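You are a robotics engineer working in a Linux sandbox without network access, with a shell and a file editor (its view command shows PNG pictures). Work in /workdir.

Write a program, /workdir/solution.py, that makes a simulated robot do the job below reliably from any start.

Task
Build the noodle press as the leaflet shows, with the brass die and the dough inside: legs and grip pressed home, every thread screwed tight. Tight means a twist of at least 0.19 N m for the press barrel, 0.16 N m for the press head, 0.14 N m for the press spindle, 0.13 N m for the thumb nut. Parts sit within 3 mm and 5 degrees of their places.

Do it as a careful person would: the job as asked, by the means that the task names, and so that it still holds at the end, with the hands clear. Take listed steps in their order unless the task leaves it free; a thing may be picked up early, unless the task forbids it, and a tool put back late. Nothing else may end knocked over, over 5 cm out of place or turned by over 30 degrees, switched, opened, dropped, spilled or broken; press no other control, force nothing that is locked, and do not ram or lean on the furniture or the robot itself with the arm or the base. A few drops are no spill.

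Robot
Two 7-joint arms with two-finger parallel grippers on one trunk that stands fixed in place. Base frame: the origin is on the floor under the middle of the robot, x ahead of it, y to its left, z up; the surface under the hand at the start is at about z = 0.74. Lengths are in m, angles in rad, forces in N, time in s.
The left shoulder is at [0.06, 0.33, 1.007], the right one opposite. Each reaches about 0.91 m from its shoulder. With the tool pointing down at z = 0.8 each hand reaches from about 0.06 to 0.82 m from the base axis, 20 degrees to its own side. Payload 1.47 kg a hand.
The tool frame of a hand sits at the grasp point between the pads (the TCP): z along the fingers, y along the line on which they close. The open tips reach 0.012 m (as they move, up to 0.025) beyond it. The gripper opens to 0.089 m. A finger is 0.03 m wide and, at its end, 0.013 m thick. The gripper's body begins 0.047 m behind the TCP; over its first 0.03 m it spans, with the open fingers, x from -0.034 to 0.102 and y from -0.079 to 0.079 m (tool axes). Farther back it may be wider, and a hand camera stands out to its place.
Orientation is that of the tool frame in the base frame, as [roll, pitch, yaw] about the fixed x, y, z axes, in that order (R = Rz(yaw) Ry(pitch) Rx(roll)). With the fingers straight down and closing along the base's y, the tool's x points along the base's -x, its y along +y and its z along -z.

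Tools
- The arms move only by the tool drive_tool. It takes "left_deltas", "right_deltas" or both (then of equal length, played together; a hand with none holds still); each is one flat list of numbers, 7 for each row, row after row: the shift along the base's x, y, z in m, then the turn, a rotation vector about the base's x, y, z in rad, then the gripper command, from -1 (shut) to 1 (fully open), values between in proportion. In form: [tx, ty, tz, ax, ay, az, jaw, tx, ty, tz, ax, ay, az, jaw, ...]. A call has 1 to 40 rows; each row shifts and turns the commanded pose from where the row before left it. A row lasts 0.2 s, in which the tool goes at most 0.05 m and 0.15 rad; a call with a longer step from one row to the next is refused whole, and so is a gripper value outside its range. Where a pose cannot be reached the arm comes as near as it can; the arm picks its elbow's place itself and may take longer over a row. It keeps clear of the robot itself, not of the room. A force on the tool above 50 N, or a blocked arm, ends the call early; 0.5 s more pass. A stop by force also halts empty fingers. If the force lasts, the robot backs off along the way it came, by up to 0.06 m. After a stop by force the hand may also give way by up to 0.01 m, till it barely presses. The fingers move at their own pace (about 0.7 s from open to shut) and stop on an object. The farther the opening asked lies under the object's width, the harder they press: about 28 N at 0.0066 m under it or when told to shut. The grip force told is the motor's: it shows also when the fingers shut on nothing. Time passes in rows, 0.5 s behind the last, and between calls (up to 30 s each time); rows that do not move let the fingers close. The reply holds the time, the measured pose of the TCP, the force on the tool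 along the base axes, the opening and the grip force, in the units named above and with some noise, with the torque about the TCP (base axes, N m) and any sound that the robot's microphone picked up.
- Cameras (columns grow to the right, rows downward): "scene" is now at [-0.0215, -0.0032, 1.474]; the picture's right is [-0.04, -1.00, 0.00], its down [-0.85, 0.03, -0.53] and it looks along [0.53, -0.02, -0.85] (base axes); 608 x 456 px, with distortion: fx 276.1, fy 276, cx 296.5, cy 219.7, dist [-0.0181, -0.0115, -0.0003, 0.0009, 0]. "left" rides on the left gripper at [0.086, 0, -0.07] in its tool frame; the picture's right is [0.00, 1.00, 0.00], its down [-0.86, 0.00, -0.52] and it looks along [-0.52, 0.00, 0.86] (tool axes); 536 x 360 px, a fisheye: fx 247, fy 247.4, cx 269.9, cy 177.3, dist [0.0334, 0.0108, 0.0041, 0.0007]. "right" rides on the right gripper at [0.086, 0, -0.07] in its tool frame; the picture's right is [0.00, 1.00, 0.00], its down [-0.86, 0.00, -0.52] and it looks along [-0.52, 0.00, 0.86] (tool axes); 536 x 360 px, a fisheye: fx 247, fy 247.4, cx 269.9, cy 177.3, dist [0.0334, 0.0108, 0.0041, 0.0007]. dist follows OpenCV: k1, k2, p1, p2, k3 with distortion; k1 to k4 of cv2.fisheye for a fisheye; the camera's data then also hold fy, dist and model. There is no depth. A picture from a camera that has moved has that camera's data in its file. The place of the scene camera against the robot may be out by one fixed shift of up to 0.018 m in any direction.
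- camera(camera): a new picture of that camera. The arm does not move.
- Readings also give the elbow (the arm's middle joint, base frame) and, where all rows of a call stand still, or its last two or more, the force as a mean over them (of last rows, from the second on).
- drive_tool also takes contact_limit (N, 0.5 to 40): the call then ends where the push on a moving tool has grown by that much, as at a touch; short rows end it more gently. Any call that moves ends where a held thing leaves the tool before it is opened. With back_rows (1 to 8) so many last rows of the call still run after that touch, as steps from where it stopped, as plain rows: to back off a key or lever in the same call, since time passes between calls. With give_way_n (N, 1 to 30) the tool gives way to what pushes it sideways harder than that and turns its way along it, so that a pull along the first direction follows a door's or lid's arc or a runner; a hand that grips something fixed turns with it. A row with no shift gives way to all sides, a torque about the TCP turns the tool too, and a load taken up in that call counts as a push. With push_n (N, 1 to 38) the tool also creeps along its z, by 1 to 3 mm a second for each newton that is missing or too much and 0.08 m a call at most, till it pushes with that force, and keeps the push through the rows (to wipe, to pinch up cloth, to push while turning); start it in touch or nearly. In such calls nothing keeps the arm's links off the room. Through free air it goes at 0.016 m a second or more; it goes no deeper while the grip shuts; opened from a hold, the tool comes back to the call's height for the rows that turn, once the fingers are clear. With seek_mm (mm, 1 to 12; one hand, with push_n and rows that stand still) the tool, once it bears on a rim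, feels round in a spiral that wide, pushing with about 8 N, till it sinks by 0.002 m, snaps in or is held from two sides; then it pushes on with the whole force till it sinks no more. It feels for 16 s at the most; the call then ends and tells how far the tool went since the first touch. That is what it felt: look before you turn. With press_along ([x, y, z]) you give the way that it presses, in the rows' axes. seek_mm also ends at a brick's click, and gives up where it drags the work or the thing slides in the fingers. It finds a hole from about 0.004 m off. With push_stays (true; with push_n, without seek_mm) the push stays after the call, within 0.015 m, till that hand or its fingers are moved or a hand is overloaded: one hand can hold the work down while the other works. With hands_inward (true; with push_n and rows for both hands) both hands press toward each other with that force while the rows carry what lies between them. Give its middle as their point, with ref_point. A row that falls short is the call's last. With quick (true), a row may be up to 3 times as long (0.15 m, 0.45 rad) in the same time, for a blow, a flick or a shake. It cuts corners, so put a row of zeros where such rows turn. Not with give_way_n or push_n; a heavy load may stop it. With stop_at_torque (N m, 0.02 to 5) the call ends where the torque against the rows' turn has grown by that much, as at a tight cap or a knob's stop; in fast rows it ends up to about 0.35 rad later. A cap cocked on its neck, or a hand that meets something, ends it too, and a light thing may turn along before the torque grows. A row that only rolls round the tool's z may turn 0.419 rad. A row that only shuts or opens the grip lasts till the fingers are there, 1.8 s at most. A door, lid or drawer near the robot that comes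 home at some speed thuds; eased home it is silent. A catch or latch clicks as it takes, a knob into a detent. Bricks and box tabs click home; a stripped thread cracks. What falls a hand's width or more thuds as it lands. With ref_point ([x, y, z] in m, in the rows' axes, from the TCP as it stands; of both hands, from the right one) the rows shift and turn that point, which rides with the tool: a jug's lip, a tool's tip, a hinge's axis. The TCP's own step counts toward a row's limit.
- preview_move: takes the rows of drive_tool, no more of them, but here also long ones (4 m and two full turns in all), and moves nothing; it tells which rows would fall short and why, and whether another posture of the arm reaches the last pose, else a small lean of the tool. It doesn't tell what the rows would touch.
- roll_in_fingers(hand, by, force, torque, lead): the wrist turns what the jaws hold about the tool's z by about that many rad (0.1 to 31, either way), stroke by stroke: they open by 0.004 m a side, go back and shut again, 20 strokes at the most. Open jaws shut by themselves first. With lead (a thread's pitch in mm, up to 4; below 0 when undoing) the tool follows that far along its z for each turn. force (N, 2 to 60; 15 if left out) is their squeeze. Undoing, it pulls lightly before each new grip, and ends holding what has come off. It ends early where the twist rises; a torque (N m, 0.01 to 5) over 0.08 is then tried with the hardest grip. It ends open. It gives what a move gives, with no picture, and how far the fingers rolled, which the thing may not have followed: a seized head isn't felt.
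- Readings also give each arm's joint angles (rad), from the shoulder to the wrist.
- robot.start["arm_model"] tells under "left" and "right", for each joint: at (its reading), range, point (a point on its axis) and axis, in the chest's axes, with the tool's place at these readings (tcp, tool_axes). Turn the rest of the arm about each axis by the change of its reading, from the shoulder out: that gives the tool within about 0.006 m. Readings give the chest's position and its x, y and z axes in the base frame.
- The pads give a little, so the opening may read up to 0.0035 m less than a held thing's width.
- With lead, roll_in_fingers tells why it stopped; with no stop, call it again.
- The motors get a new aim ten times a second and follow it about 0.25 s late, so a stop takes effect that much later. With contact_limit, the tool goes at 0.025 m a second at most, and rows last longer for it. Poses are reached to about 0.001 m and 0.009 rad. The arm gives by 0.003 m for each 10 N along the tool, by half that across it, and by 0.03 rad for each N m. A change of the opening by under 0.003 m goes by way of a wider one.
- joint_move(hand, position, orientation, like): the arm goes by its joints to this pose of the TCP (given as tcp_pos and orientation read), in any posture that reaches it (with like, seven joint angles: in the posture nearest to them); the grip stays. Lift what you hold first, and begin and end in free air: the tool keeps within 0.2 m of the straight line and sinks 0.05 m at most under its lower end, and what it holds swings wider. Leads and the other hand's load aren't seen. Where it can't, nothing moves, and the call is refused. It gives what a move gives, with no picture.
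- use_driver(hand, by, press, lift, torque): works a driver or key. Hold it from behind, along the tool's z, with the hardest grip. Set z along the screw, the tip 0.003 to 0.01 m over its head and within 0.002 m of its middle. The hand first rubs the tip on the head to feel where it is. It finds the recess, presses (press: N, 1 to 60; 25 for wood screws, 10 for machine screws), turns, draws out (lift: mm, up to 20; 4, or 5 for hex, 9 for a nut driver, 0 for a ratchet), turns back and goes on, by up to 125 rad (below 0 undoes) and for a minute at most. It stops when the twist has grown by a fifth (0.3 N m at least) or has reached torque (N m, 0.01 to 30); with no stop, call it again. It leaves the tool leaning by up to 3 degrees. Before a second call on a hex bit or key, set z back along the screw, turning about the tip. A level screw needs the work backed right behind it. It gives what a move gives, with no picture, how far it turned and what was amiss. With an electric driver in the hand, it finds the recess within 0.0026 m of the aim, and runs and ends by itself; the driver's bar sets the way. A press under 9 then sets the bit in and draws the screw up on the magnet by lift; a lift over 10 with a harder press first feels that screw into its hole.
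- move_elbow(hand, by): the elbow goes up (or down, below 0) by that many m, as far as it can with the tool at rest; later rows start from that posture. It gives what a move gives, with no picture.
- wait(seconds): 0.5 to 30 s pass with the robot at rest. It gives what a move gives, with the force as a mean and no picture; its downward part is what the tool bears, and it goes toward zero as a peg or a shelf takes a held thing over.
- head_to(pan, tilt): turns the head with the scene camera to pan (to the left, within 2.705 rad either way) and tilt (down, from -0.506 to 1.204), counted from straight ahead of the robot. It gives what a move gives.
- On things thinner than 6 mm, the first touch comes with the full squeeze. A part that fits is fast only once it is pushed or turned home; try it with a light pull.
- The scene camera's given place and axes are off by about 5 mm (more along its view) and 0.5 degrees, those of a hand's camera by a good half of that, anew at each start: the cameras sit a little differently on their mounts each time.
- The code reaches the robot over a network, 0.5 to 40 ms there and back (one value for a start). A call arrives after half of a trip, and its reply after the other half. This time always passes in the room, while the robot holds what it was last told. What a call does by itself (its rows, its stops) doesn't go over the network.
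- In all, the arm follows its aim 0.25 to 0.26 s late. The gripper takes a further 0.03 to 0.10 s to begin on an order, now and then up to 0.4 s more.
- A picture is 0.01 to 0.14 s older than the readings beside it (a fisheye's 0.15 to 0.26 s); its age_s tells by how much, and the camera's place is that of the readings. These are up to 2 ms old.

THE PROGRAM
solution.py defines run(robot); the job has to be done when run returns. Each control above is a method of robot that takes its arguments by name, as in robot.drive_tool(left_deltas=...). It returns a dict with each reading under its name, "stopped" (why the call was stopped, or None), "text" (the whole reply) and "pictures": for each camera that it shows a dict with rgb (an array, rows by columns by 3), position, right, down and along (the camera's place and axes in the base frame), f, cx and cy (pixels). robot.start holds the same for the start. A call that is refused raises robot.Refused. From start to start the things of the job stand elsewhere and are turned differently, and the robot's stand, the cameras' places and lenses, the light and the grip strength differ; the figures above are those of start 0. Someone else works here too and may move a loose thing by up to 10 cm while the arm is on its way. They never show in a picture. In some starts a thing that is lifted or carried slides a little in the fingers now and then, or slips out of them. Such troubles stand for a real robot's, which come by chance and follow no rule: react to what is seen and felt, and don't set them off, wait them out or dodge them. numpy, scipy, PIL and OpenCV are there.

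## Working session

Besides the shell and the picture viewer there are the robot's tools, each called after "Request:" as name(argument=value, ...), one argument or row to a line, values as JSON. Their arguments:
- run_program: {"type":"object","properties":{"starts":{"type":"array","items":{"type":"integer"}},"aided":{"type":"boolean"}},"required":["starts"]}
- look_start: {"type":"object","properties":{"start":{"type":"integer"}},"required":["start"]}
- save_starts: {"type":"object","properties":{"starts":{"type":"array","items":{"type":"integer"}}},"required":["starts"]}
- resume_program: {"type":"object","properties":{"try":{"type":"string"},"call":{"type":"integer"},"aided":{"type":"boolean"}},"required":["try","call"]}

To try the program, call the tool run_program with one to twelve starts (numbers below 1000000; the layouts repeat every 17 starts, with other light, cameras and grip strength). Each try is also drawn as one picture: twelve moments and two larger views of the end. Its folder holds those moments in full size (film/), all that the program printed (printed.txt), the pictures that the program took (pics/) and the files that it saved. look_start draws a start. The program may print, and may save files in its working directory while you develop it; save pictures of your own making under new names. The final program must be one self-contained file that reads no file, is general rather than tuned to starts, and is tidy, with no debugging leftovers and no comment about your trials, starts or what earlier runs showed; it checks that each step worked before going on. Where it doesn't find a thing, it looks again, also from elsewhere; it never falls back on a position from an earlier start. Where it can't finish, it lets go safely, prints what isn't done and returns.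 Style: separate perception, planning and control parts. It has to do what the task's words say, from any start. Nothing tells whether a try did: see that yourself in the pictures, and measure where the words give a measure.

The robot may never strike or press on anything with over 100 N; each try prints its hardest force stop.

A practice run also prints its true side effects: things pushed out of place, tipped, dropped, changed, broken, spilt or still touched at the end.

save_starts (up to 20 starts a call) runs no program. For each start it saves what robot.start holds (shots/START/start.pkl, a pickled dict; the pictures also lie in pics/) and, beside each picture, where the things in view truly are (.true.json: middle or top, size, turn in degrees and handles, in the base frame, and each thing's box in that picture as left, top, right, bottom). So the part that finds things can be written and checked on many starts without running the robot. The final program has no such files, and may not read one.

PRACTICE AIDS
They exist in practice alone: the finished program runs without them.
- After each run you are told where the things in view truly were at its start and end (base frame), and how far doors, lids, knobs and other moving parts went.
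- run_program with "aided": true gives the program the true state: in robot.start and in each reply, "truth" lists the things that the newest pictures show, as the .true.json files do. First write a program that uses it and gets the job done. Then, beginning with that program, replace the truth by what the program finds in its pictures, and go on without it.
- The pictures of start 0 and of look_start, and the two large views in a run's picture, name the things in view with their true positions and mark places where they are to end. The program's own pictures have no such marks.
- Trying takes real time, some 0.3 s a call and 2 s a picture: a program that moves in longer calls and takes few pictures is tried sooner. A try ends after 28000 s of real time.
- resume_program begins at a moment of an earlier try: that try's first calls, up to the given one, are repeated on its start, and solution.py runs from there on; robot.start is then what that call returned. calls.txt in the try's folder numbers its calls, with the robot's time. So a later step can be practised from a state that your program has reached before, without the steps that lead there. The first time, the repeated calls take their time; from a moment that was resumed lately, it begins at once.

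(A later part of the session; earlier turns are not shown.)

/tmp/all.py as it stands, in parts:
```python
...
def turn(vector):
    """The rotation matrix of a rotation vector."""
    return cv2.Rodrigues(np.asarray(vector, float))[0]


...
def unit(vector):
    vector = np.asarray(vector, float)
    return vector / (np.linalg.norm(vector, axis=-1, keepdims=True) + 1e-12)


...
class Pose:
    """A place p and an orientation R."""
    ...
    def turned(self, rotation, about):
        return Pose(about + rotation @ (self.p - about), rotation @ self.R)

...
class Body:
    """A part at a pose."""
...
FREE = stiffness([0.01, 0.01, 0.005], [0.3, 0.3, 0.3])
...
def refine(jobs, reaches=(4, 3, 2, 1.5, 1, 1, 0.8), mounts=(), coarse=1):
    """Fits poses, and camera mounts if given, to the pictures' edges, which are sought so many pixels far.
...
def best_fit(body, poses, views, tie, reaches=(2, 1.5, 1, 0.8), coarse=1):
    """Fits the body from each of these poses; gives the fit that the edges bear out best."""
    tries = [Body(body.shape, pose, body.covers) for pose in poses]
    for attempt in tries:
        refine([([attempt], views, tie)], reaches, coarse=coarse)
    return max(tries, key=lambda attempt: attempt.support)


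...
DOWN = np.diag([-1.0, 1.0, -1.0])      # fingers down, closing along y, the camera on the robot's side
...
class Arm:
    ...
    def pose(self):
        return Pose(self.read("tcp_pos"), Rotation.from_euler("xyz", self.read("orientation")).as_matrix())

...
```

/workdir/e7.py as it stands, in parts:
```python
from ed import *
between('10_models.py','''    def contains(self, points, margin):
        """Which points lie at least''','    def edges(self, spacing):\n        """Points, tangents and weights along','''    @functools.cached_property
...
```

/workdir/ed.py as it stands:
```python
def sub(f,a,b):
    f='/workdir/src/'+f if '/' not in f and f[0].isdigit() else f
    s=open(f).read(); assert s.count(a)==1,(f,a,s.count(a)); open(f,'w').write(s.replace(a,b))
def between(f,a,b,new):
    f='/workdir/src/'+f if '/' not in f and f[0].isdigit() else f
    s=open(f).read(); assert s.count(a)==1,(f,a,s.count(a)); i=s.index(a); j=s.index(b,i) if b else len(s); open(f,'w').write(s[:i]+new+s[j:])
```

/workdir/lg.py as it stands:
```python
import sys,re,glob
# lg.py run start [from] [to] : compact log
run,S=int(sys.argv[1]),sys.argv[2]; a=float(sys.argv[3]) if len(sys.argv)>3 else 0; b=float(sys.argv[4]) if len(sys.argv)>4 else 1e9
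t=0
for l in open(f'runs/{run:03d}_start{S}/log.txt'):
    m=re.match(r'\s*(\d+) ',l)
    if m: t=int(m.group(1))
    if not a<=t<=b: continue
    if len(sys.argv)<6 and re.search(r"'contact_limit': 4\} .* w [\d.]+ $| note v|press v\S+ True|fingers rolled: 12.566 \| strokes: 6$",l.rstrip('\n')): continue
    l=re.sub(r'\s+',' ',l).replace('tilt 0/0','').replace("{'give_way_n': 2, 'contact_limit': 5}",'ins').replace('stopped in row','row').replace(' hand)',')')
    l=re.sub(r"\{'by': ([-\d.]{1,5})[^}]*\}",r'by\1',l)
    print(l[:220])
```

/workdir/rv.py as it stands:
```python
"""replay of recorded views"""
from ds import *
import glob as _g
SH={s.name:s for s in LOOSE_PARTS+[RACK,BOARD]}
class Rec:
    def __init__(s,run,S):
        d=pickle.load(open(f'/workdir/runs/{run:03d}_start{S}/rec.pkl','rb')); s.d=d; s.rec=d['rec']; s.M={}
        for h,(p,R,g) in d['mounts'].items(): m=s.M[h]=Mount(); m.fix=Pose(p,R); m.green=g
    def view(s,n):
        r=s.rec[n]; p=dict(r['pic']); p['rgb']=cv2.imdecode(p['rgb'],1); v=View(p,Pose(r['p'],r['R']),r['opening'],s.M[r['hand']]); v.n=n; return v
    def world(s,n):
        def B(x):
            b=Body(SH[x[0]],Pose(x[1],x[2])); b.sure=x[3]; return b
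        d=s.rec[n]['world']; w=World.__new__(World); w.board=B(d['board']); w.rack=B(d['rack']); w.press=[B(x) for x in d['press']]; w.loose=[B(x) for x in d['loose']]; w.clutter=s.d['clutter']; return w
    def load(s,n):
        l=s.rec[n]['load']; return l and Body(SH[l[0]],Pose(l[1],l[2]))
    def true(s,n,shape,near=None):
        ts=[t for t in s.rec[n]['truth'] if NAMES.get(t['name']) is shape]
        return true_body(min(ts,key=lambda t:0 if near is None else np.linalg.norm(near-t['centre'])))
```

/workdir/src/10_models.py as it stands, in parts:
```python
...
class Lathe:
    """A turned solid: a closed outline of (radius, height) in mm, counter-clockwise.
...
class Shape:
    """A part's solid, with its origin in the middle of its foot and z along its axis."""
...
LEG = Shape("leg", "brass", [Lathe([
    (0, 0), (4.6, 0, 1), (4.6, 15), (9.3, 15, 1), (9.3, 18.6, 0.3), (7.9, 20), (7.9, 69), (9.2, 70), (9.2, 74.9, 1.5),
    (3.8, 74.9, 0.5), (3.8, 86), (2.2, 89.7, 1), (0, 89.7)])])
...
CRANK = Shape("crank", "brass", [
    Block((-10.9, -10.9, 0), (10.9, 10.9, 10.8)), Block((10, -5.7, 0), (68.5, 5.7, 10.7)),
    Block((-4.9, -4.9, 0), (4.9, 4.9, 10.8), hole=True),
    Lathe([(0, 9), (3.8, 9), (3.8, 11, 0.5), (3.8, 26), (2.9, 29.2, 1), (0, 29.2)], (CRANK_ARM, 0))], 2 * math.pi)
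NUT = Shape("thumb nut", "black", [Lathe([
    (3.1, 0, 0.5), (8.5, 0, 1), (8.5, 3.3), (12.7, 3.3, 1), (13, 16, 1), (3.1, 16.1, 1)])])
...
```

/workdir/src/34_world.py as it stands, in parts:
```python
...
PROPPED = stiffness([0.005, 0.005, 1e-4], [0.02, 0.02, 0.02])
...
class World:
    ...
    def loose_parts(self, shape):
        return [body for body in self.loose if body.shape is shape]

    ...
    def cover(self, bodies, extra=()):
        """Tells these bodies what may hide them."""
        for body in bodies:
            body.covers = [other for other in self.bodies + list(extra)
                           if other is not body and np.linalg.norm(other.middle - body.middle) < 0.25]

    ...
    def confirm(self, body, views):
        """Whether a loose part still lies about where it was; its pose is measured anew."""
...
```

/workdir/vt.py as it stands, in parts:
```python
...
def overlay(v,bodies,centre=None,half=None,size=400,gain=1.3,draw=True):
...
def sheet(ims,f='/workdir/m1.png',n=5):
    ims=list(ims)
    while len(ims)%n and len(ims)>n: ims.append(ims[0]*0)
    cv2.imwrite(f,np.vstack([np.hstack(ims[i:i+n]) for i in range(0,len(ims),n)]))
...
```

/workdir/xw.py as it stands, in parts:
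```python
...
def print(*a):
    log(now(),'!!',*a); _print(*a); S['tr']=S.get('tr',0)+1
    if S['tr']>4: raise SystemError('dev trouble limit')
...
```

```bash
cd /workdir; for s in 52 54 55 57 58 60 61 65; do echo "## $s"; grep -B4 "slipped out" runs/028_start$s/log.txt | awk 'BEGIN{RS="--\n"} !/INJECTED/ {printf "%s--\n",$0}' | sed 's/  */ /g' | cut -c1-190 | grep -v "contact_limit': 4"; done; python3 lg.py 28 60 1005 1060; echo; echo no-snap:; grep -l "'contact_limit': 3" runs/02[3-8]_*/log.txt; grep -c "push_n': 13" runs/02[5-8]_*/log.txt | grep -v ":0"
```

```text
## 52
## 54
 227 confirm v31 leg True s0.72 err[-0.5 1.1 0.1] tilt 90/90
 231 closed w17.3 grip [-0.7 0. 0.1]
 235 #110 drive l {} p [0.3439, -0.0499, 0.8805] F [-1.4, -0.3, -0.4] w 0.0 stopped in row 9 (left hand): the held thing left the tool
 235 !! Fitting the leg: the leg slipped out of the fingers.
--
 475 confirm v63 barrel True s0.83 err[-0.4 -0. 0.5] tilt 0/0
 480 closed w54.3 grip [-1.8 0. 1.4]
 484 #240 drive l {} p [0.4291, 0.0176, 0.9515] F [0.3, -0.2, 0.0] w 0.0 stopped in row 10 (left hand): the held thing left the tool
 484 !! Fitting the barrel: the barrel slipped out of the fingers.
--
 1196 press v107 True s0.72 err[ 0.4 1.2 -0.1] tilt 0/0 dyaw -0.1
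 1199 #468 drive r {'give_way_n': 2, 'contact_limit': 5} p [0.387, 0.0286, 1.0426] F [-0.1, 0.8, 0.7] w 0.0246 
 1200 #469 drive r {} p [0.387, 0.0285, 1.0427] F [0.7, -0.2, 0.6] w 0.0332 heard: thud
 1204 #471 roll_ r {'by': 12.566370614359172, 'force': 20, 'torque': 0.195, 'lead': 1.0} p [0.3806, 0.0208, 1.0351] F [0.7, 0.9, -0.6] w 0.0002 fingers rolled: 0.0 | strokes: 0 | stopped: th
1204 !! Fitting the thumb nut: the thumb nut slipped out of the fingers.
--
## 55
## 57
 669 #304 == piston right final c1.3 lean0 depth0 aside0 [ 0.462 -0.223 0.764] -> [0.507 0.105 0.903] real 1252
 676 confirm v78 piston True s0.71 err[ 0.4 0.3 -0. ] tilt 0/0
 680 closed w16.0 grip [ 1.1 0. -1.3]
 681 !! Fitting the piston: the piston slipped out of the fingers.
--
1222 #472 == thumb nut right RELAY c1.7 lean15 depth2 aside0 [ 0.325 -0.206 0.751] -> [ 0.59 -0.038 0.75 ] real 2278
 1255 confirm v116 thumb nut True s0.72 err[-0.6 0.8 -0.3] tilt 45/44
 1260 closed w23.7 grip [-0.2 0. 0.4]
1268 !! Fitting the thumb nut: the thumb nut slipped out of the fingers.
--
## 58
## 60
## 61
 287 confirm v40 collar True s0.76 err[-0.1 -1. 0.5] tilt 0/0 dyaw 0.0
 292 closed w54.4 grip [ 0.4 0. -0.8]
 295 #153 drive l {} p [0.4448, 0.1171, 0.9199] F [-0.9, 0.0, -0.5] w 0.0 stopped in row 8 (left hand): the held thing left the tool
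 295 !! Fitting the collar: the collar slipped out of the fingers.
--
 511 confirm v62 dough True s0.77 err[ 1.6 0.3 -0. ] tilt 0/0
 515 closed w39.5 grip [-0.1 0. -1.2]
 519 #241 drive r {} p [0.4756, 0.0064, 0.9912] F [-1.1, 0.6, 0.4] w 0.0 heard: thud | stopped in row 14 (right hand): the held thing left the tool
 519 !! Fitting the dough: the dough slipped out of the fingers.
--
## 65
 519 confirm v66 dish True s0.60 err[ 0.3 -0.4 -0.3] tilt 0/0
 524 closed w4.7 grip [-0. 0. 0.8]
 527 #248 drive l {} p [0.4465, 0.3899, 0.9142] F [-0.1, 0.2, 0.3] w 0.0 stopped in row 8 (left hand): the held thing left the tool
 527 !! Fitting the dish: the dish slipped out of the fingers.
--
 788 confirm v102 collar True s0.60 err[-0.1 -0.5 0.5] tilt 0/0 dyaw -0.1
 792 closed w53.9 grip [0.9 0. 0.6]
 794 #385 drive l {} p [0.3606, 0.3619, 0.8119] F [0.5, 0.3, 0.3] w 0.0001 stopped in row 3 (left hand): the held thing left the tool
 794 !! Fitting the collar: the collar slipped out of the fingers.
--
 1006 #374 drive l ins p [0.5315, 0.125, 1.0159] F [0.4, 0.7, 0.9] w 0.0218 row 15 (left): touch 
 1009 fitted v82 crank s0.79 shown 214 dz-2.5 tilt11 err[-0.3 0.9 0.2] tilt 11/10 dyaw -0.5 
1009 #377 == thumb nut left RELAY c0.9 lean30 depth0 aside0 [ 0.586 -0.251 0.758] -> [0.56 0.281 0.75 ] real 1868 
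 1045 confirm v83 thumb nut True s0.62 err[-0.1 -0. 0.1]  
 1049 closed w25.7 grip [-0.4 0. -0.5] 
1050 !! Fitting the thumb nut: there is no free way. 
 1052 held v84 s0.64 [ 0.1 -0.2 0.5] [ 0.1 -0.6 0. ] nom err[-0. -0.3 -0.3] tilt 0/1 
 1055 #389 drive l {'contact_limit': 2} p [0.5717, -0.2302, 0.7813] F [0.2, 0.1, 1.0] w 0.0257 row 6 (left): touch 
1058 #391 == thumb nut left RELAY c0.3 lean15 depth4 aside0 [ 0.58 -0.239 0.758] -> [0.44 0.261 0.75 ] real 1978 

no-snap:
runs/028_start65/log.txt
runs/028_start65/log.txt:2
```

```bash
cd /workdir; export OMP_NUM_THREADS=1; cat > g12.py <<'E'
from rv import *
R=Rec(28,61); last=None
for n,r in enumerate(R.rec):
    t=[t for t in r['truth'] if t['name']=='noodle dish']
    if t and (last is None or np.abs(np.array(t[0]['centre'])-last).max()>0.001): last=np.array(t[0]['centre']); print(n,r['time'],last,t[0]['tilt'])
ims=[]
for n in (101,102,104): 
    v=R.view(n); w=R.world(104); ims.append(overlay(v,w.loose_parts(CRANK),size=400))
R=Rec(28,65)
for n,m in ((35,35),(57,57),(60,60)):
    v=R.view(n); w=R.world(m); b=min(w.loose_parts(LEG),key=lambda b:np.linalg.norm(b.middle-v.tool.p)); ims.append(overlay(v,[b],size=400))
for n in (36,58,61):
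    ims.append(overlay(R.view(n),[R.load(n)],size=400))
R=Rec(28,54); ims.append(overlay(R.view(106),R.world(106).loose_parts(NUT),size=400,draw=False)); ims.append(overlay(R.view(107),[R.load(107)],size=400))
sheet(ims,n=4)
E
python3 g12.py
```

```text
0 8.1 [0.338 0.372 0.763] 0
28 204.4 [0.47  0.024 0.795] 3
29 209.8 [0.468 0.024 0.773] 0
98 1114.5 [0.447 0.013 0.777] 0
```

View /workdir/m1.png

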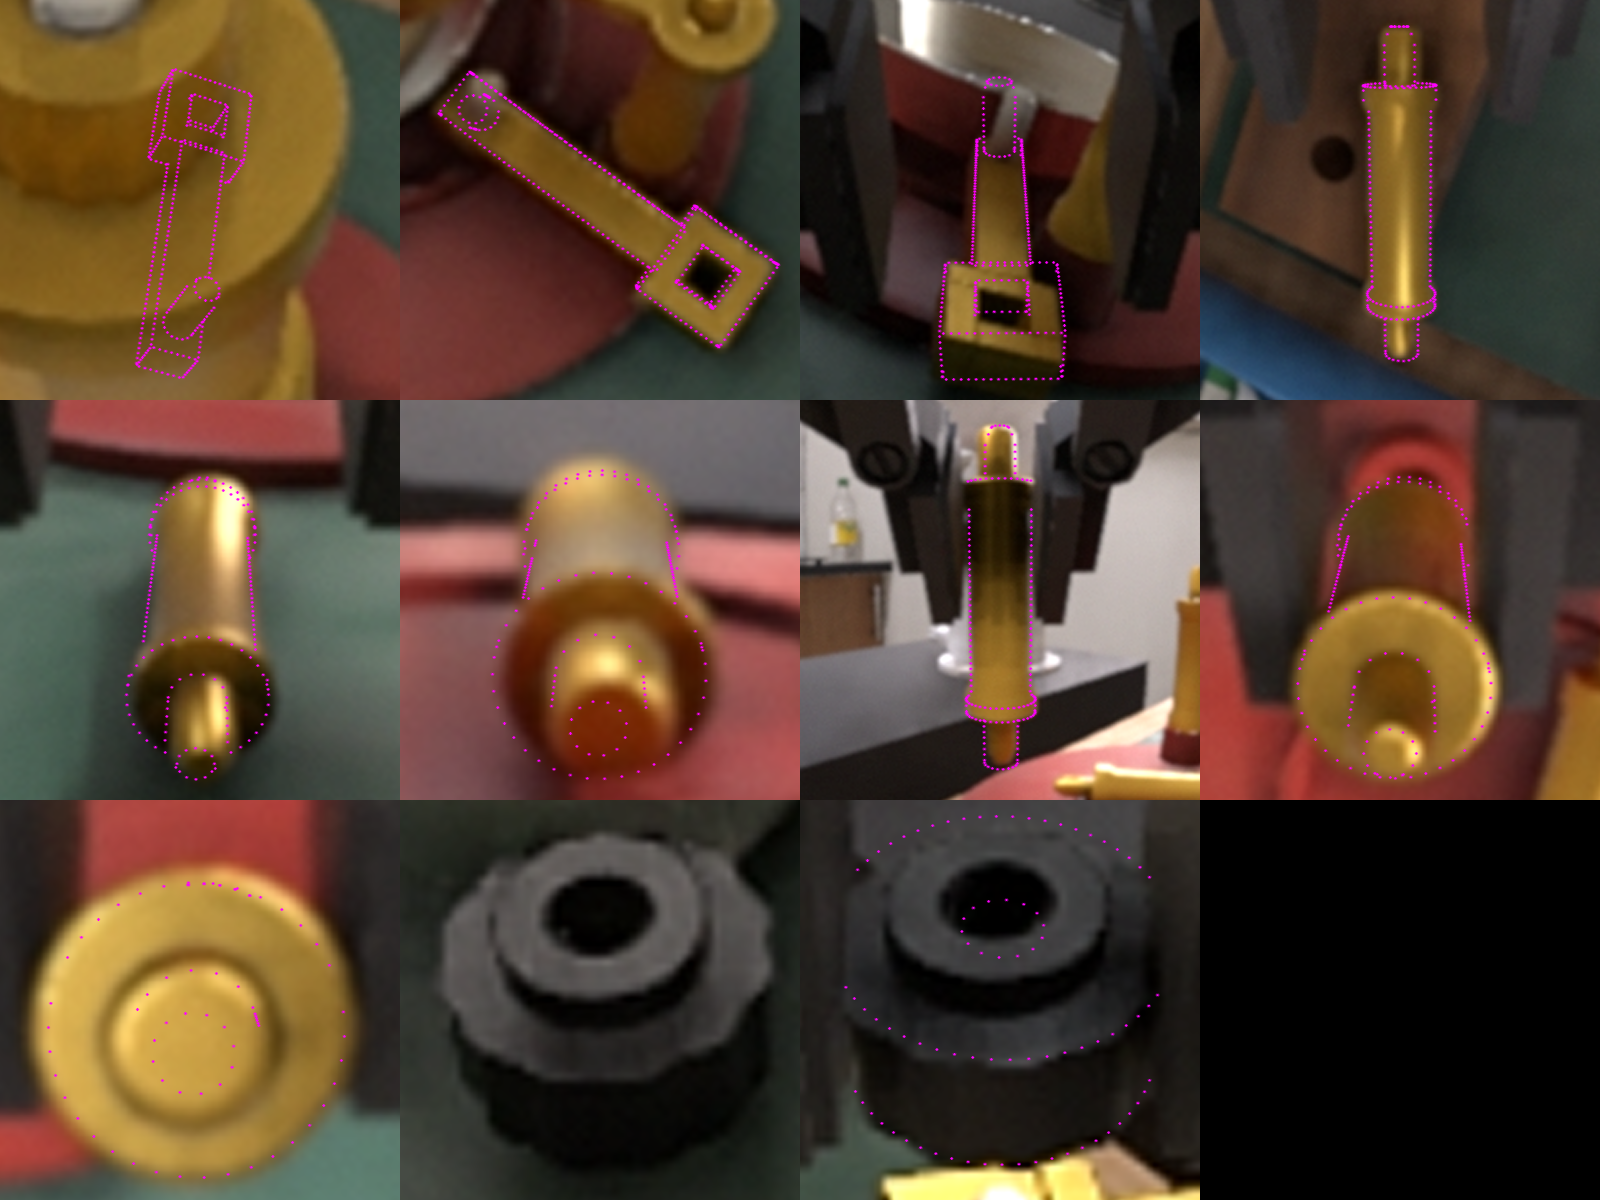

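```bash
cd /workdir; export OMP_NUM_THREADS=1; cat vt.py | head -40; cat > g13.py <<'E'
from rv import *
ims=[]
for run,S,n in ((28,65,36),(28,65,35),(28,65,25),(28,57,25),(28,54,47),(28,60,35),(28,65,17),(28,65,18)):
    R=Rec(run,S); v=R.view(n); b=R.load(n) or min(R.world(n).loose_parts(LEG),key=lambda b:np.linalg.norm(b.middle-v.tool.p))
    ims.append(overlay(v,[b],size=400,draw=False))
sheet(ims,n=4)
E
python3 g13.py
```

```text
"""dev tools on top of the sources"""
import glob,json,pickle,re,sys,time
exec(''.join(open(f).read() for f in sorted(glob.glob('/workdir/src/[0-3]*.py'))))
np.set_printoptions(precision=4,suppress=True,linewidth=160)
DOWN=np.array([[-1.,0,0],[0,1,0],[0,0,-1]])
CAMPOSE=Pose([0.086,0,-0.07],np.array([[0,1,0],[-0.8558,0,-0.5173],[-0.5173,0,0.8558]]).T)
def loadview(f,mount,opening=0.089):
    f=f[:-4] if f.endswith('.png') else f
    p=json.load(open(f+'.json')); p['rgb']=cv2.imread(f+'.png')[:,:,::-1].copy()
    v=View(p,Pose(),opening,mount); v.tool=v.given@CAMPOSE.inverse(); v.name=f; return v
def overlay(v,bodies,centre=None,half=None,size=400,gain=1.3,draw=True):
    b=bodies[0]; c=v.project(b.middle if centre is None else np.array(centre))
    if half is None:
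        pp=v.project(b.points()); half=max(12,np.abs(pp-c).max()*1.15)
    s=size/(2*half)
    M=np.array([[-s,0,size/2+s*c[0]],[0,-s,size/2+s*c[1]]])
    im=cv2.warpAffine(np.clip(v.rgb[:,:,::-1]*gain,0,255).astype(np.uint8),M,(size,size),flags=cv2.INTER_CUBIC)
    for b in bodies if draw else ():
        pts=b.outline(v)[0]
        for q in v.project(b.pose.apply(pts))@M[:,:2].T+M[:,2]:
            cv2.circle(im,(int(q[0]*16),int(q[1]*16)),12,(255,0,255),-1,cv2.LINE_AA,4)
    return im
def sheet(ims,f='/workdir/m1.png',n=5):
    ims=list(ims)
    while len(ims)%n and len(ims)>n: ims.append(ims[0]*0)
    cv2.imwrite(f,np.vstack([np.hstack(ims[i:i+n]) for i in range(0,len(ims),n)]))
def tune(pairs,reach=1.2):
    """per circle: suggested radius and height changes from the residuals of (body,view) pairs"""
    acc={}
    sh=pairs[0][0].shape
    names=[]
    for si,so in enumerate(sh.solids):
        if isinstance(so,Lathe): names+=[(f'L({r*1e3:.1f},{z*1e3:.1f})',so.at) for (r,z),w in zip(so.outline,so.weights) if w]
        else: names+=[(None,None)]*12
    fl=sh.samples()[4]
    for b,v in pairs:
        o=b.outline(v)
        if len(o[0])<4: continue
        m=Match(v,b,o,reach); sl=m.slopes@b.pose.R
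        for i,n in enumerate(m.numbers):
```

View /workdir/m1.png

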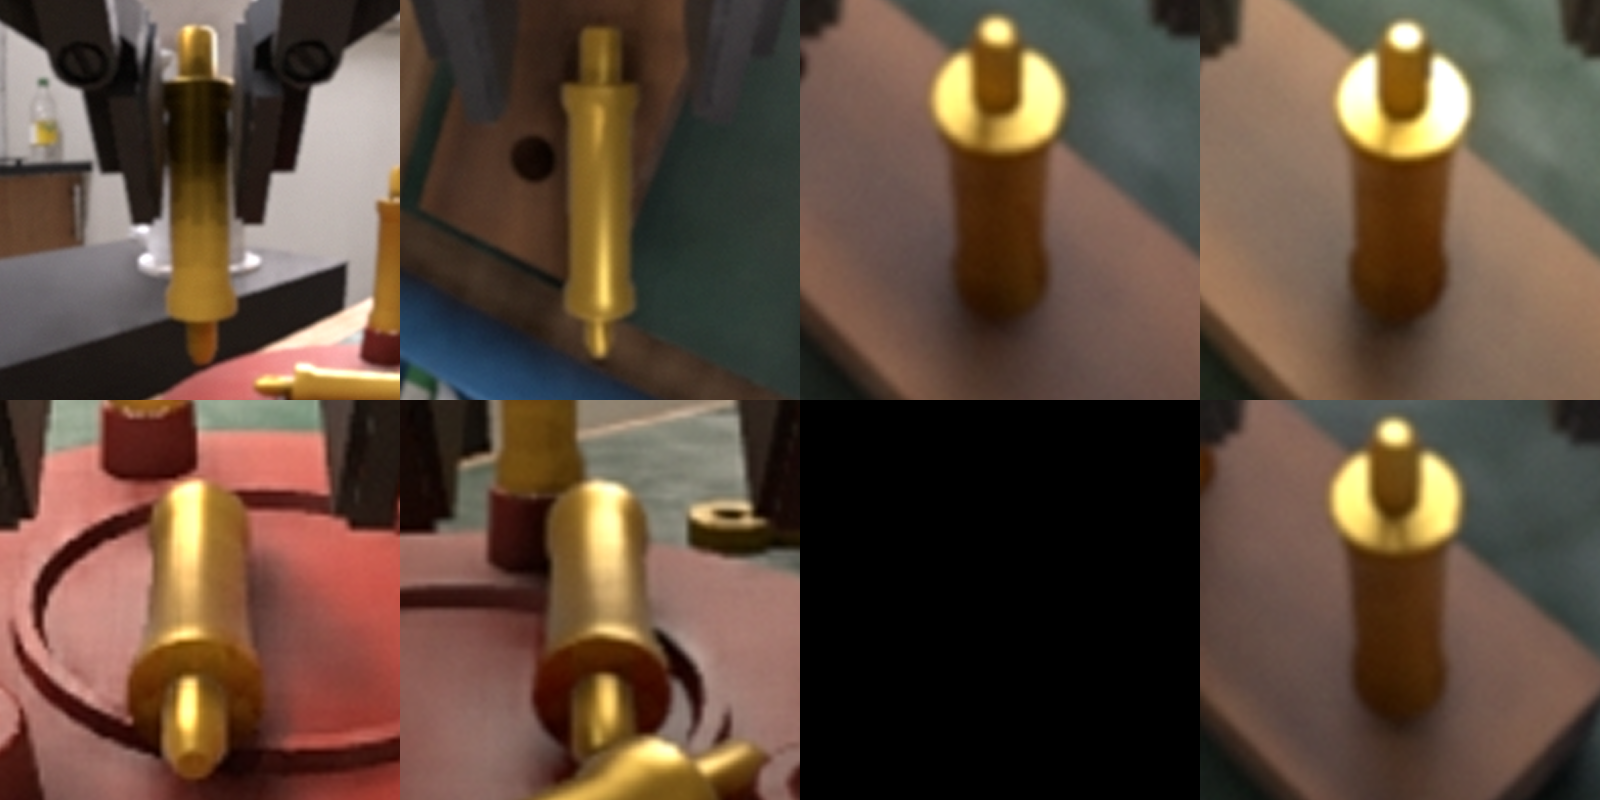

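```bash
cd /workdir; export OMP_NUM_THREADS=1 OPENBLAS_NUM_THREADS=1; cat > g14.py <<'E'
from rv import *
def flip(b): return b.pose.turned(turn(math.pi*unit(np.cross(b.pose.axis,[0.1,0.2,1]))),b.middle)
data=[]
# (run,start,views,world index,near place or load,flipped)
for run,S,ns,wn,fl in ((28,65,[36],None,1),(28,65,[35],35,1),(28,65,[58],None,0),(28,65,[61],None,1),(28,65,[57],57,0),(28,65,[60],60,1),(28,65,[54,55,56],60,1),(28,65,[50,51,52],57,0),(28,65,[19,20,21],35,1),
      (28,54,[47],47,0),(28,54,[44,45,46],47,0),(28,54,[48],None,0),(28,54,[31],31,0),(28,54,[28,29,30],31,0),(28,60,[35],35,0),(28,60,[32,33,34],35,0),(28,60,[36],None,0),(28,65,[18],18,0),(28,57,[25],25,0),(28,60,[25],25,0),(28,60,[22,23,24],25,0)):
    R=Rec(run,S); vs=[R.view(n) for n in ns]
    if wn is None: b=R.load(ns[0]); w=R.world(ns[0])
    else:
        w=R.world(wn); t=R.view(wn).tool; b=min(w.loose_parts(LEG),key=lambda b:np.linalg.norm(np.cross(b.middle-t.p,t.axis)))
    w.cover([b]); 
    data.append(((S,ns),vs,flip(b) if fl else b.pose,b.covers))
def prof(rt=4.6,lt=15,rf=9.3,zf=18.6,rs=7.9,z1=20,z2=69,z3=70,rg=9.2,zg=74.9,rp=3.8,zp=86,rq=2.2,zq=89.7,z0=0):
    return [(0,z0),(rt,z0,1),(rt,lt),(rf,lt,1),(rf,zf,0.3),(rs,z1),(rs,z2),(rg,z3),(rg,zg,1.5),(rp,zg,0.5),(rp,zp),(rq,zq,1),(0,zq)]
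def fit(sh,pose,vs,cov):
    b=Body(sh,pose,cov); refine([([b],vs,FREE)],(2.5,2,1.5,1.5,1,0.8)); return b
if __name__=='__main__':
    from multiprocessing import Pool
    def score(kw):
        sh=Shape('leg','brass',[Lathe(prof(**kw))]); return np.mean([fit(sh,p,vs,c).support for _,vs,p,c in data])
    base={}
    with Pool(2) as P:
      for key,vals in (('rt',(4.6,4.9,5.2,5.5)),('rp',(3.4,3.6,3.8,4)),('lt',(14,15,16)),('rq',(1.6,2.2,2.8)),('zp',(84,86,87.5)),('zq',(89,89.7,90.5)),('rf',(9,9.3,9.6)),('rg',(8.9,9.2,9.5)),('rs',(7.7,7.9,8.1,8.3)),('z1',(20,22,24)),('z2',(65,67,69)),('zf',(17.5,18.6,19.6)),('z3',(70,71.5,72.2)),('zg',(74,74.9,75.8)),('rt',(4.6,4.8,5,5.2))):
        r=P.map(score,[{**base,key:x} for x in vals]); base[key]=vals[int(np.argmax(r))]; print(key,vals,np.round(r,3))
    print(base)
    for kw in {},base:
        sh=Shape('leg','brass',[Lathe(prof(**kw))])
        for k,vs,p,c in data:
            a=fit(sh,p,vs,c); b=fit(sh,flip(a),vs,c); print(k,'%.2f %.2f'%(a.support,a.support-b.support),end='; ')
        print()
E
time python3 g14.py
```

```text
rt (4.6, 4.9, 5.2, 5.5) [0.707 0.708 0.699 0.689]
rp (3.4, 3.6, 3.8, 4) [0.694 0.703 0.708 0.703]
lt (14, 15, 16) [0.707 0.708 0.701]
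rq (1.6, 2.2, 2.8) [0.695 0.708 0.681]
zp (84, 86, 87.5) [0.703 0.708 0.707]
zq (89, 89.7, 90.5) [0.699 0.708 0.701]
rf (9, 9.3, 9.6) [0.699 0.708 0.708]
rg (8.9, 9.2, 9.5) [0.695 0.708 0.706]
rs (7.7, 7.9, 8.1, 8.3) [0.701 0.708 0.704 0.693]
z1 (20, 22, 24) [0.708 0.711 0.713]
z2 (65, 67, 69) [0.715 0.714 0.713]
zf (17.5, 18.6, 19.6) [0.718 0.715 0.712]
z3 (70, 71.5, 72.2) [0.718 0.714 0.711]
zg (74, 74.9, 75.8) [0.709 0.718 0.694]
rt (4.6, 4.8, 5, 5.2) [0.715 0.717 0.718 0.711]
{'rt': 5, 'rp': 3.8, 'lt': 15, 'rq': 2.2, 'zp': 86, 'zq': 89.7, 'rf': 9.6, 'rg': 9.2, 'rs': 7.9, 'z1': 24, 'z2': 65, 'zf': 17.5, 'z3': 70, 'zg': 74.9}
(65, [36]) 0.64 -0.03; (65, [35]) 0.64 0.05; (65, [58]) 0.74 0.22; (65, [61]) 0.75 0.02; (65, [57]) 0.75 0.11; (65, [60]) 0.66 -0.02; (65, [54, 55, 56]) 0.66 0.07; (65, [50, 51, 52]) 0.64 0.07; (65, [19, 20, 21]) 0.62 0.02; (54, [47]) 0.78 0.08; (54, [44, 45, 46]) 0.75 0.09; (54, [48]) 0.84 0.26; (54, [31]) 0.80 0.10; (54, [28, 29, 30]) 0.74 0.08; (60, [35]) 0.80 0.06; (60, [32, 33, 34]) 0.67 0.07; (60, [36]) 0.81 0.29; (65, [18]) 0.83 0.24; (57, [25]) 0.84 0.23; (60, [25]) 0.87 0.31; (60, [22, 23, 24]) 0.00 0.00; 
(65, [36]) 0.65 -0.00; (65, [35]) 0.69 0.10; (65, [58]) 0.76 0.20; (65, [61]) 0.82 0.07; (65, [57]) 0.76 0.17; (65, [60]) 0.65 -0.04; (65, [54, 55, 56]) 0.67 0.09; (65, [50, 51, 52]) 0.63 0.09; (65, [19, 20, 21]) 0.63 0.01; (54, [47]) 0.78 0.13; (54, [44, 45, 46]) 0.75 0.10; (54, [48]) 0.83 0.27; (54, [31]) 0.80 0.14; (54, [28, 29, 30]) 0.77 0.11; (60, [35]) 0.81 0.12; (60, [32, 33, 34]) 0.68 0.10; (60, [36]) 0.82 0.27; (65, [18]) 0.83 0.26; (57, [25]) 0.85 0.29; (60, [25]) 0.88 0.39; (60, [22, 23, 24]) 0.00 0.00; 
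real	0m23.853s
user	0m34.371s
sys	0m0.524s
```

```bash
cd /workdir; export OMP_NUM_THREADS=1 OPENBLAS_NUM_THREADS=1
python3 - <<'E'
from ed import *
sub('10_models.py','''    (0, 0), (4.6, 0, 1), (4.6, 15), (9.3, 15, 1), (9.3, 18.6, 0.3), (7.9, 20), (7.9, 69), (9.2, 70), (9.2, 74.9, 1.5),''','''    (0, 0), (5, 0, 1), (5, 15), (9.5, 15, 1), (9.5, 17.5, 0.3), (7.9, 24), (7.9, 65), (9.2, 70), (9.2, 74.9, 1.5),''')
E
cat > g15.py <<'E'
from rv import *
from multiprocessing import Pool
def flip(b): return b.pose.turned(turn(math.pi*unit(np.cross(b.pose.axis,[0.1,0.2,1]))),b.middle)
def job(a):
    R=Rec(*a); out=[]
    for n,r in enumerate(R.rec):
        if 'approach' in r['where'][-2:]:
            v=R.view(n); w=R.world(n)
            b=min(w.loose,key=lambda b:np.linalg.norm(np.cross(b.middle-v.tool.p,v.tool.axis)))
            if not w.confirm(b,[v]): continue
            w.cover([b]); s=[best_fit(b,[p],[v],PROPPED,(2.5,2,1.5,1,0.8)).support for p in (b.pose,flip(b))]
            out.append((b.shape.name,round(s[1]-s[0],2),a,n,round(s[0],2),round(math.degrees(b.pose.tilt)),R.true(n,b.shape,b.middle).t['tilt']))
    return out
jobs=[(int(d[5:8]),int(d.split('start')[1])) for d in glob.glob('runs/02[5-8]_start*') if glob.glob(d+'/rec.pkl')]
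with Pool(2) as p: res=sum(p.map(job,jobs),[])
for name in sorted({r[0] for r in res}):
    rs=sorted([r for r in res if r[0]==name],key=lambda r:-r[1]); print(name,len(rs),'median',np.median([r[1] for r in rs]),*[r[1:] for r in rs[:4]])
E
time python3 g15.py
```

```text
barrel 33 median -0.51 (np.float64(-0.36), (25, 21), 39, np.float64(0.58), 15, 15) (np.float64(-0.38), (28, 55), 39, np.float64(0.64), 15, 15) (np.float64(-0.41), (27, 42), 36, np.float64(0.67), 0, 0) (np.float64(-0.42), (26, 34), 41, np.float64(0.7), 0, 0)
brass die 32 median 0.005 (np.float64(0.21), (25, 23), 39, np.float64(0.54), 21, 19) (np.float64(0.14), (25, 21), 33, np.float64(0.62), 0, 0) (np.float64(0.14), (25, 18), 33, np.float64(0.62), 0, 0) (np.float64(0.13), (26, 34), 38, np.float64(0.62), 0, 0)
collar 39 median -0.52 (np.float64(-0.33), (28, 65), 102, np.float64(0.63), 0, 0) (np.float64(-0.34), (28, 65), 115, np.float64(0.62), 0, 0) (np.float64(-0.41), (26, 50), 30, np.float64(0.83), 0, 0) (np.float64(-0.44), (26, 28), 30, np.float64(0.72), 0, 0)
crank 39 median -0.64 (np.float64(-0.26), (28, 61), 104, np.float64(0.48), 19, 5) (np.float64(-0.44), (26, 50), 52, np.float64(0.68), 0, 0) (np.float64(-0.47), (27, 45), 54, np.float64(0.79), 0, 0) (np.float64(-0.5), (27, 39), 68, np.float64(0.8), 0, 0)
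dish 36 median -0.645 (np.float64(-0.52), (25, 20), 27, np.float64(0.63), 0, 0) (np.float64(-0.53), (28, 60), 45, np.float64(0.76), 3, 3) (np.float64(-0.54), (27, 45), 27, np.float64(0.72), 0, 0) (np.float64(-0.56), (27, 47), 27, np.float64(0.7), 0, 0)
dough 35 median -0.16 (np.float64(-0.07), (28, 58), 60, np.float64(0.72), 87, 87) (np.float64(-0.1), (25, 19), 39, np.float64(0.85), 0, 0) (np.float64(-0.11), (27, 42), 39, np.float64(0.72), 0, 0) (np.float64(-0.12), (28, 55), 42, np.float64(0.7), 0, 0)
grip 41 median -0.42 (np.float64(-0.17), (25, 30), 81, np.float64(0.6), 85, 85) (np.float64(-0.23), (27, 47), 64, np.float64(0.56), 85, 85) (np.float64(-0.26), (28, 58), 94, np.float64(0.56), 0, 0) (np.float64(-0.31), (27, 37), 63, np.float64(0.7), 85, 85)
head 34 median -0.56 (np.float64(-0.48), (26, 32), 53, np.float64(0.77), 0, 0) (np.float64(-0.48), (26, 41), 43, np.float64(0.76), 0, 0) (np.float64(-0.51), (26, 34), 52, np.float64(0.79), 0, 0) (np.float64(-0.51), (28, 54), 88, np.float64(0.8), 0, 0)
leg 101 median -0.23 (np.float64(0.1), (28, 65), 35, np.float64(0.57), 90, 90) (np.float64(-0.06), (28, 65), 60, np.float64(0.67), 91, 90) (np.float64(-0.11), (27, 46), 18, np.float64(0.75), 0, 0) (np.float64(-0.12), (27, 46), 21, np.float64(0.76), 0, 0)
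piston 37 median -0.36 (np.float64(-0.22), (28, 52), 55, np.float64(0.6), 15, 15) (np.float64(-0.29), (26, 50), 41, np.float64(0.67), 0, 0) (np.float64(-0.29), (28, 57), 78, np.float64(0.73), 0, 0) (np.float64(-0.3), (26, 27), 51, np.float64(0.76), 22, 21)
spindle 48 median -0.415 (np.float64(-0.09), (27, 39), 61, np.float64(0.55), 81, 82) (np.float64(-0.21), (28, 52), 71, np.float64(0.58), 81, 82) (np.float64(-0.29), (28, 61), 90, np.float64(0.71), 71, 71) (np.float64(-0.3), (27, 39), 63, np.float64(0.68), 0, 0)
steel die 5 median 0.03 (np.float64(0.06), (26, 29), 87, np.float64(0.61), 0, 0) (np.float64(0.03), (26, 29), 83, np.float64(0.67), 0, 0) (np.float64(0.03), (26, 29), 103, np.float64(0.61), 0, 0) (np.float64(0.01), (26, 29), 66, np.float64(0.62), 0, 0)
thumb nut 45 median -0.28 (np.float64(-0.1), (28, 54), 106, np.float64(0.73), 3, 180) (np.float64(-0.13), (25, 19), 58, np.float64(0.7), 91, 90) (np.float64(-0.19), (27, 53), 58, np.float64(0.74), 91, 90) (np.float64(-0.2), (26, 28), 60, np.float64(0.69), 51, 49)
real	1m9.769s
user	1m52.578s
sys	0m18.190s
```

```bash
cd /workdir; export OMP_NUM_THREADS=1 OPENBLAS_NUM_THREADS=1
cat > g16.py <<'E'
from rv import *
R=Rec(28,54); w=R.world(106); b=w.loose_parts(NUT)[0]; t=R.true(106,NUT); print(b.middle,t.t['centre'],math.degrees(b.pose.tilt))
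ims=[]
for ns in ([106],[103,104,105]):
    vs=[R.view(n) for n in ns]
    for Rr in np.eye(3),DOWN:
        p=Pose(np.array(t.t['centre'])-Rr@NUT.middle,Rr); f=best_fit(b,[p],vs,PROPPED,(2.5,2,1.5,1,0.8)); print(ns,f.support,f.shown,(f.middle-t.t['centre'])*1e3)
        ims+=[overlay(v,[f],size=300,gain=2) for v in vs]
sheet(ims,n=4)
E
python3 g16.py
```

```text
[ 0.3907 -0.1686  0.7554] [0.391, -0.169, 0.758] 6.64738712580473
[106] 0.49317090810203923 79.74329310438318 [ 1.4428 -1.4453 -0.0206]
[106] 0.6889348474344289 102.56007952440761 [0.6883 0.3373 0.0085]
[103, 104, 105] 0.38879011004534847 169.0791296204465 [-0.3893 -0.0651 -0.1957]
[103, 104, 105] 0.6524871580558107 222.3452037793943 [ 0.5012  1.1479 -0.229 ]
```

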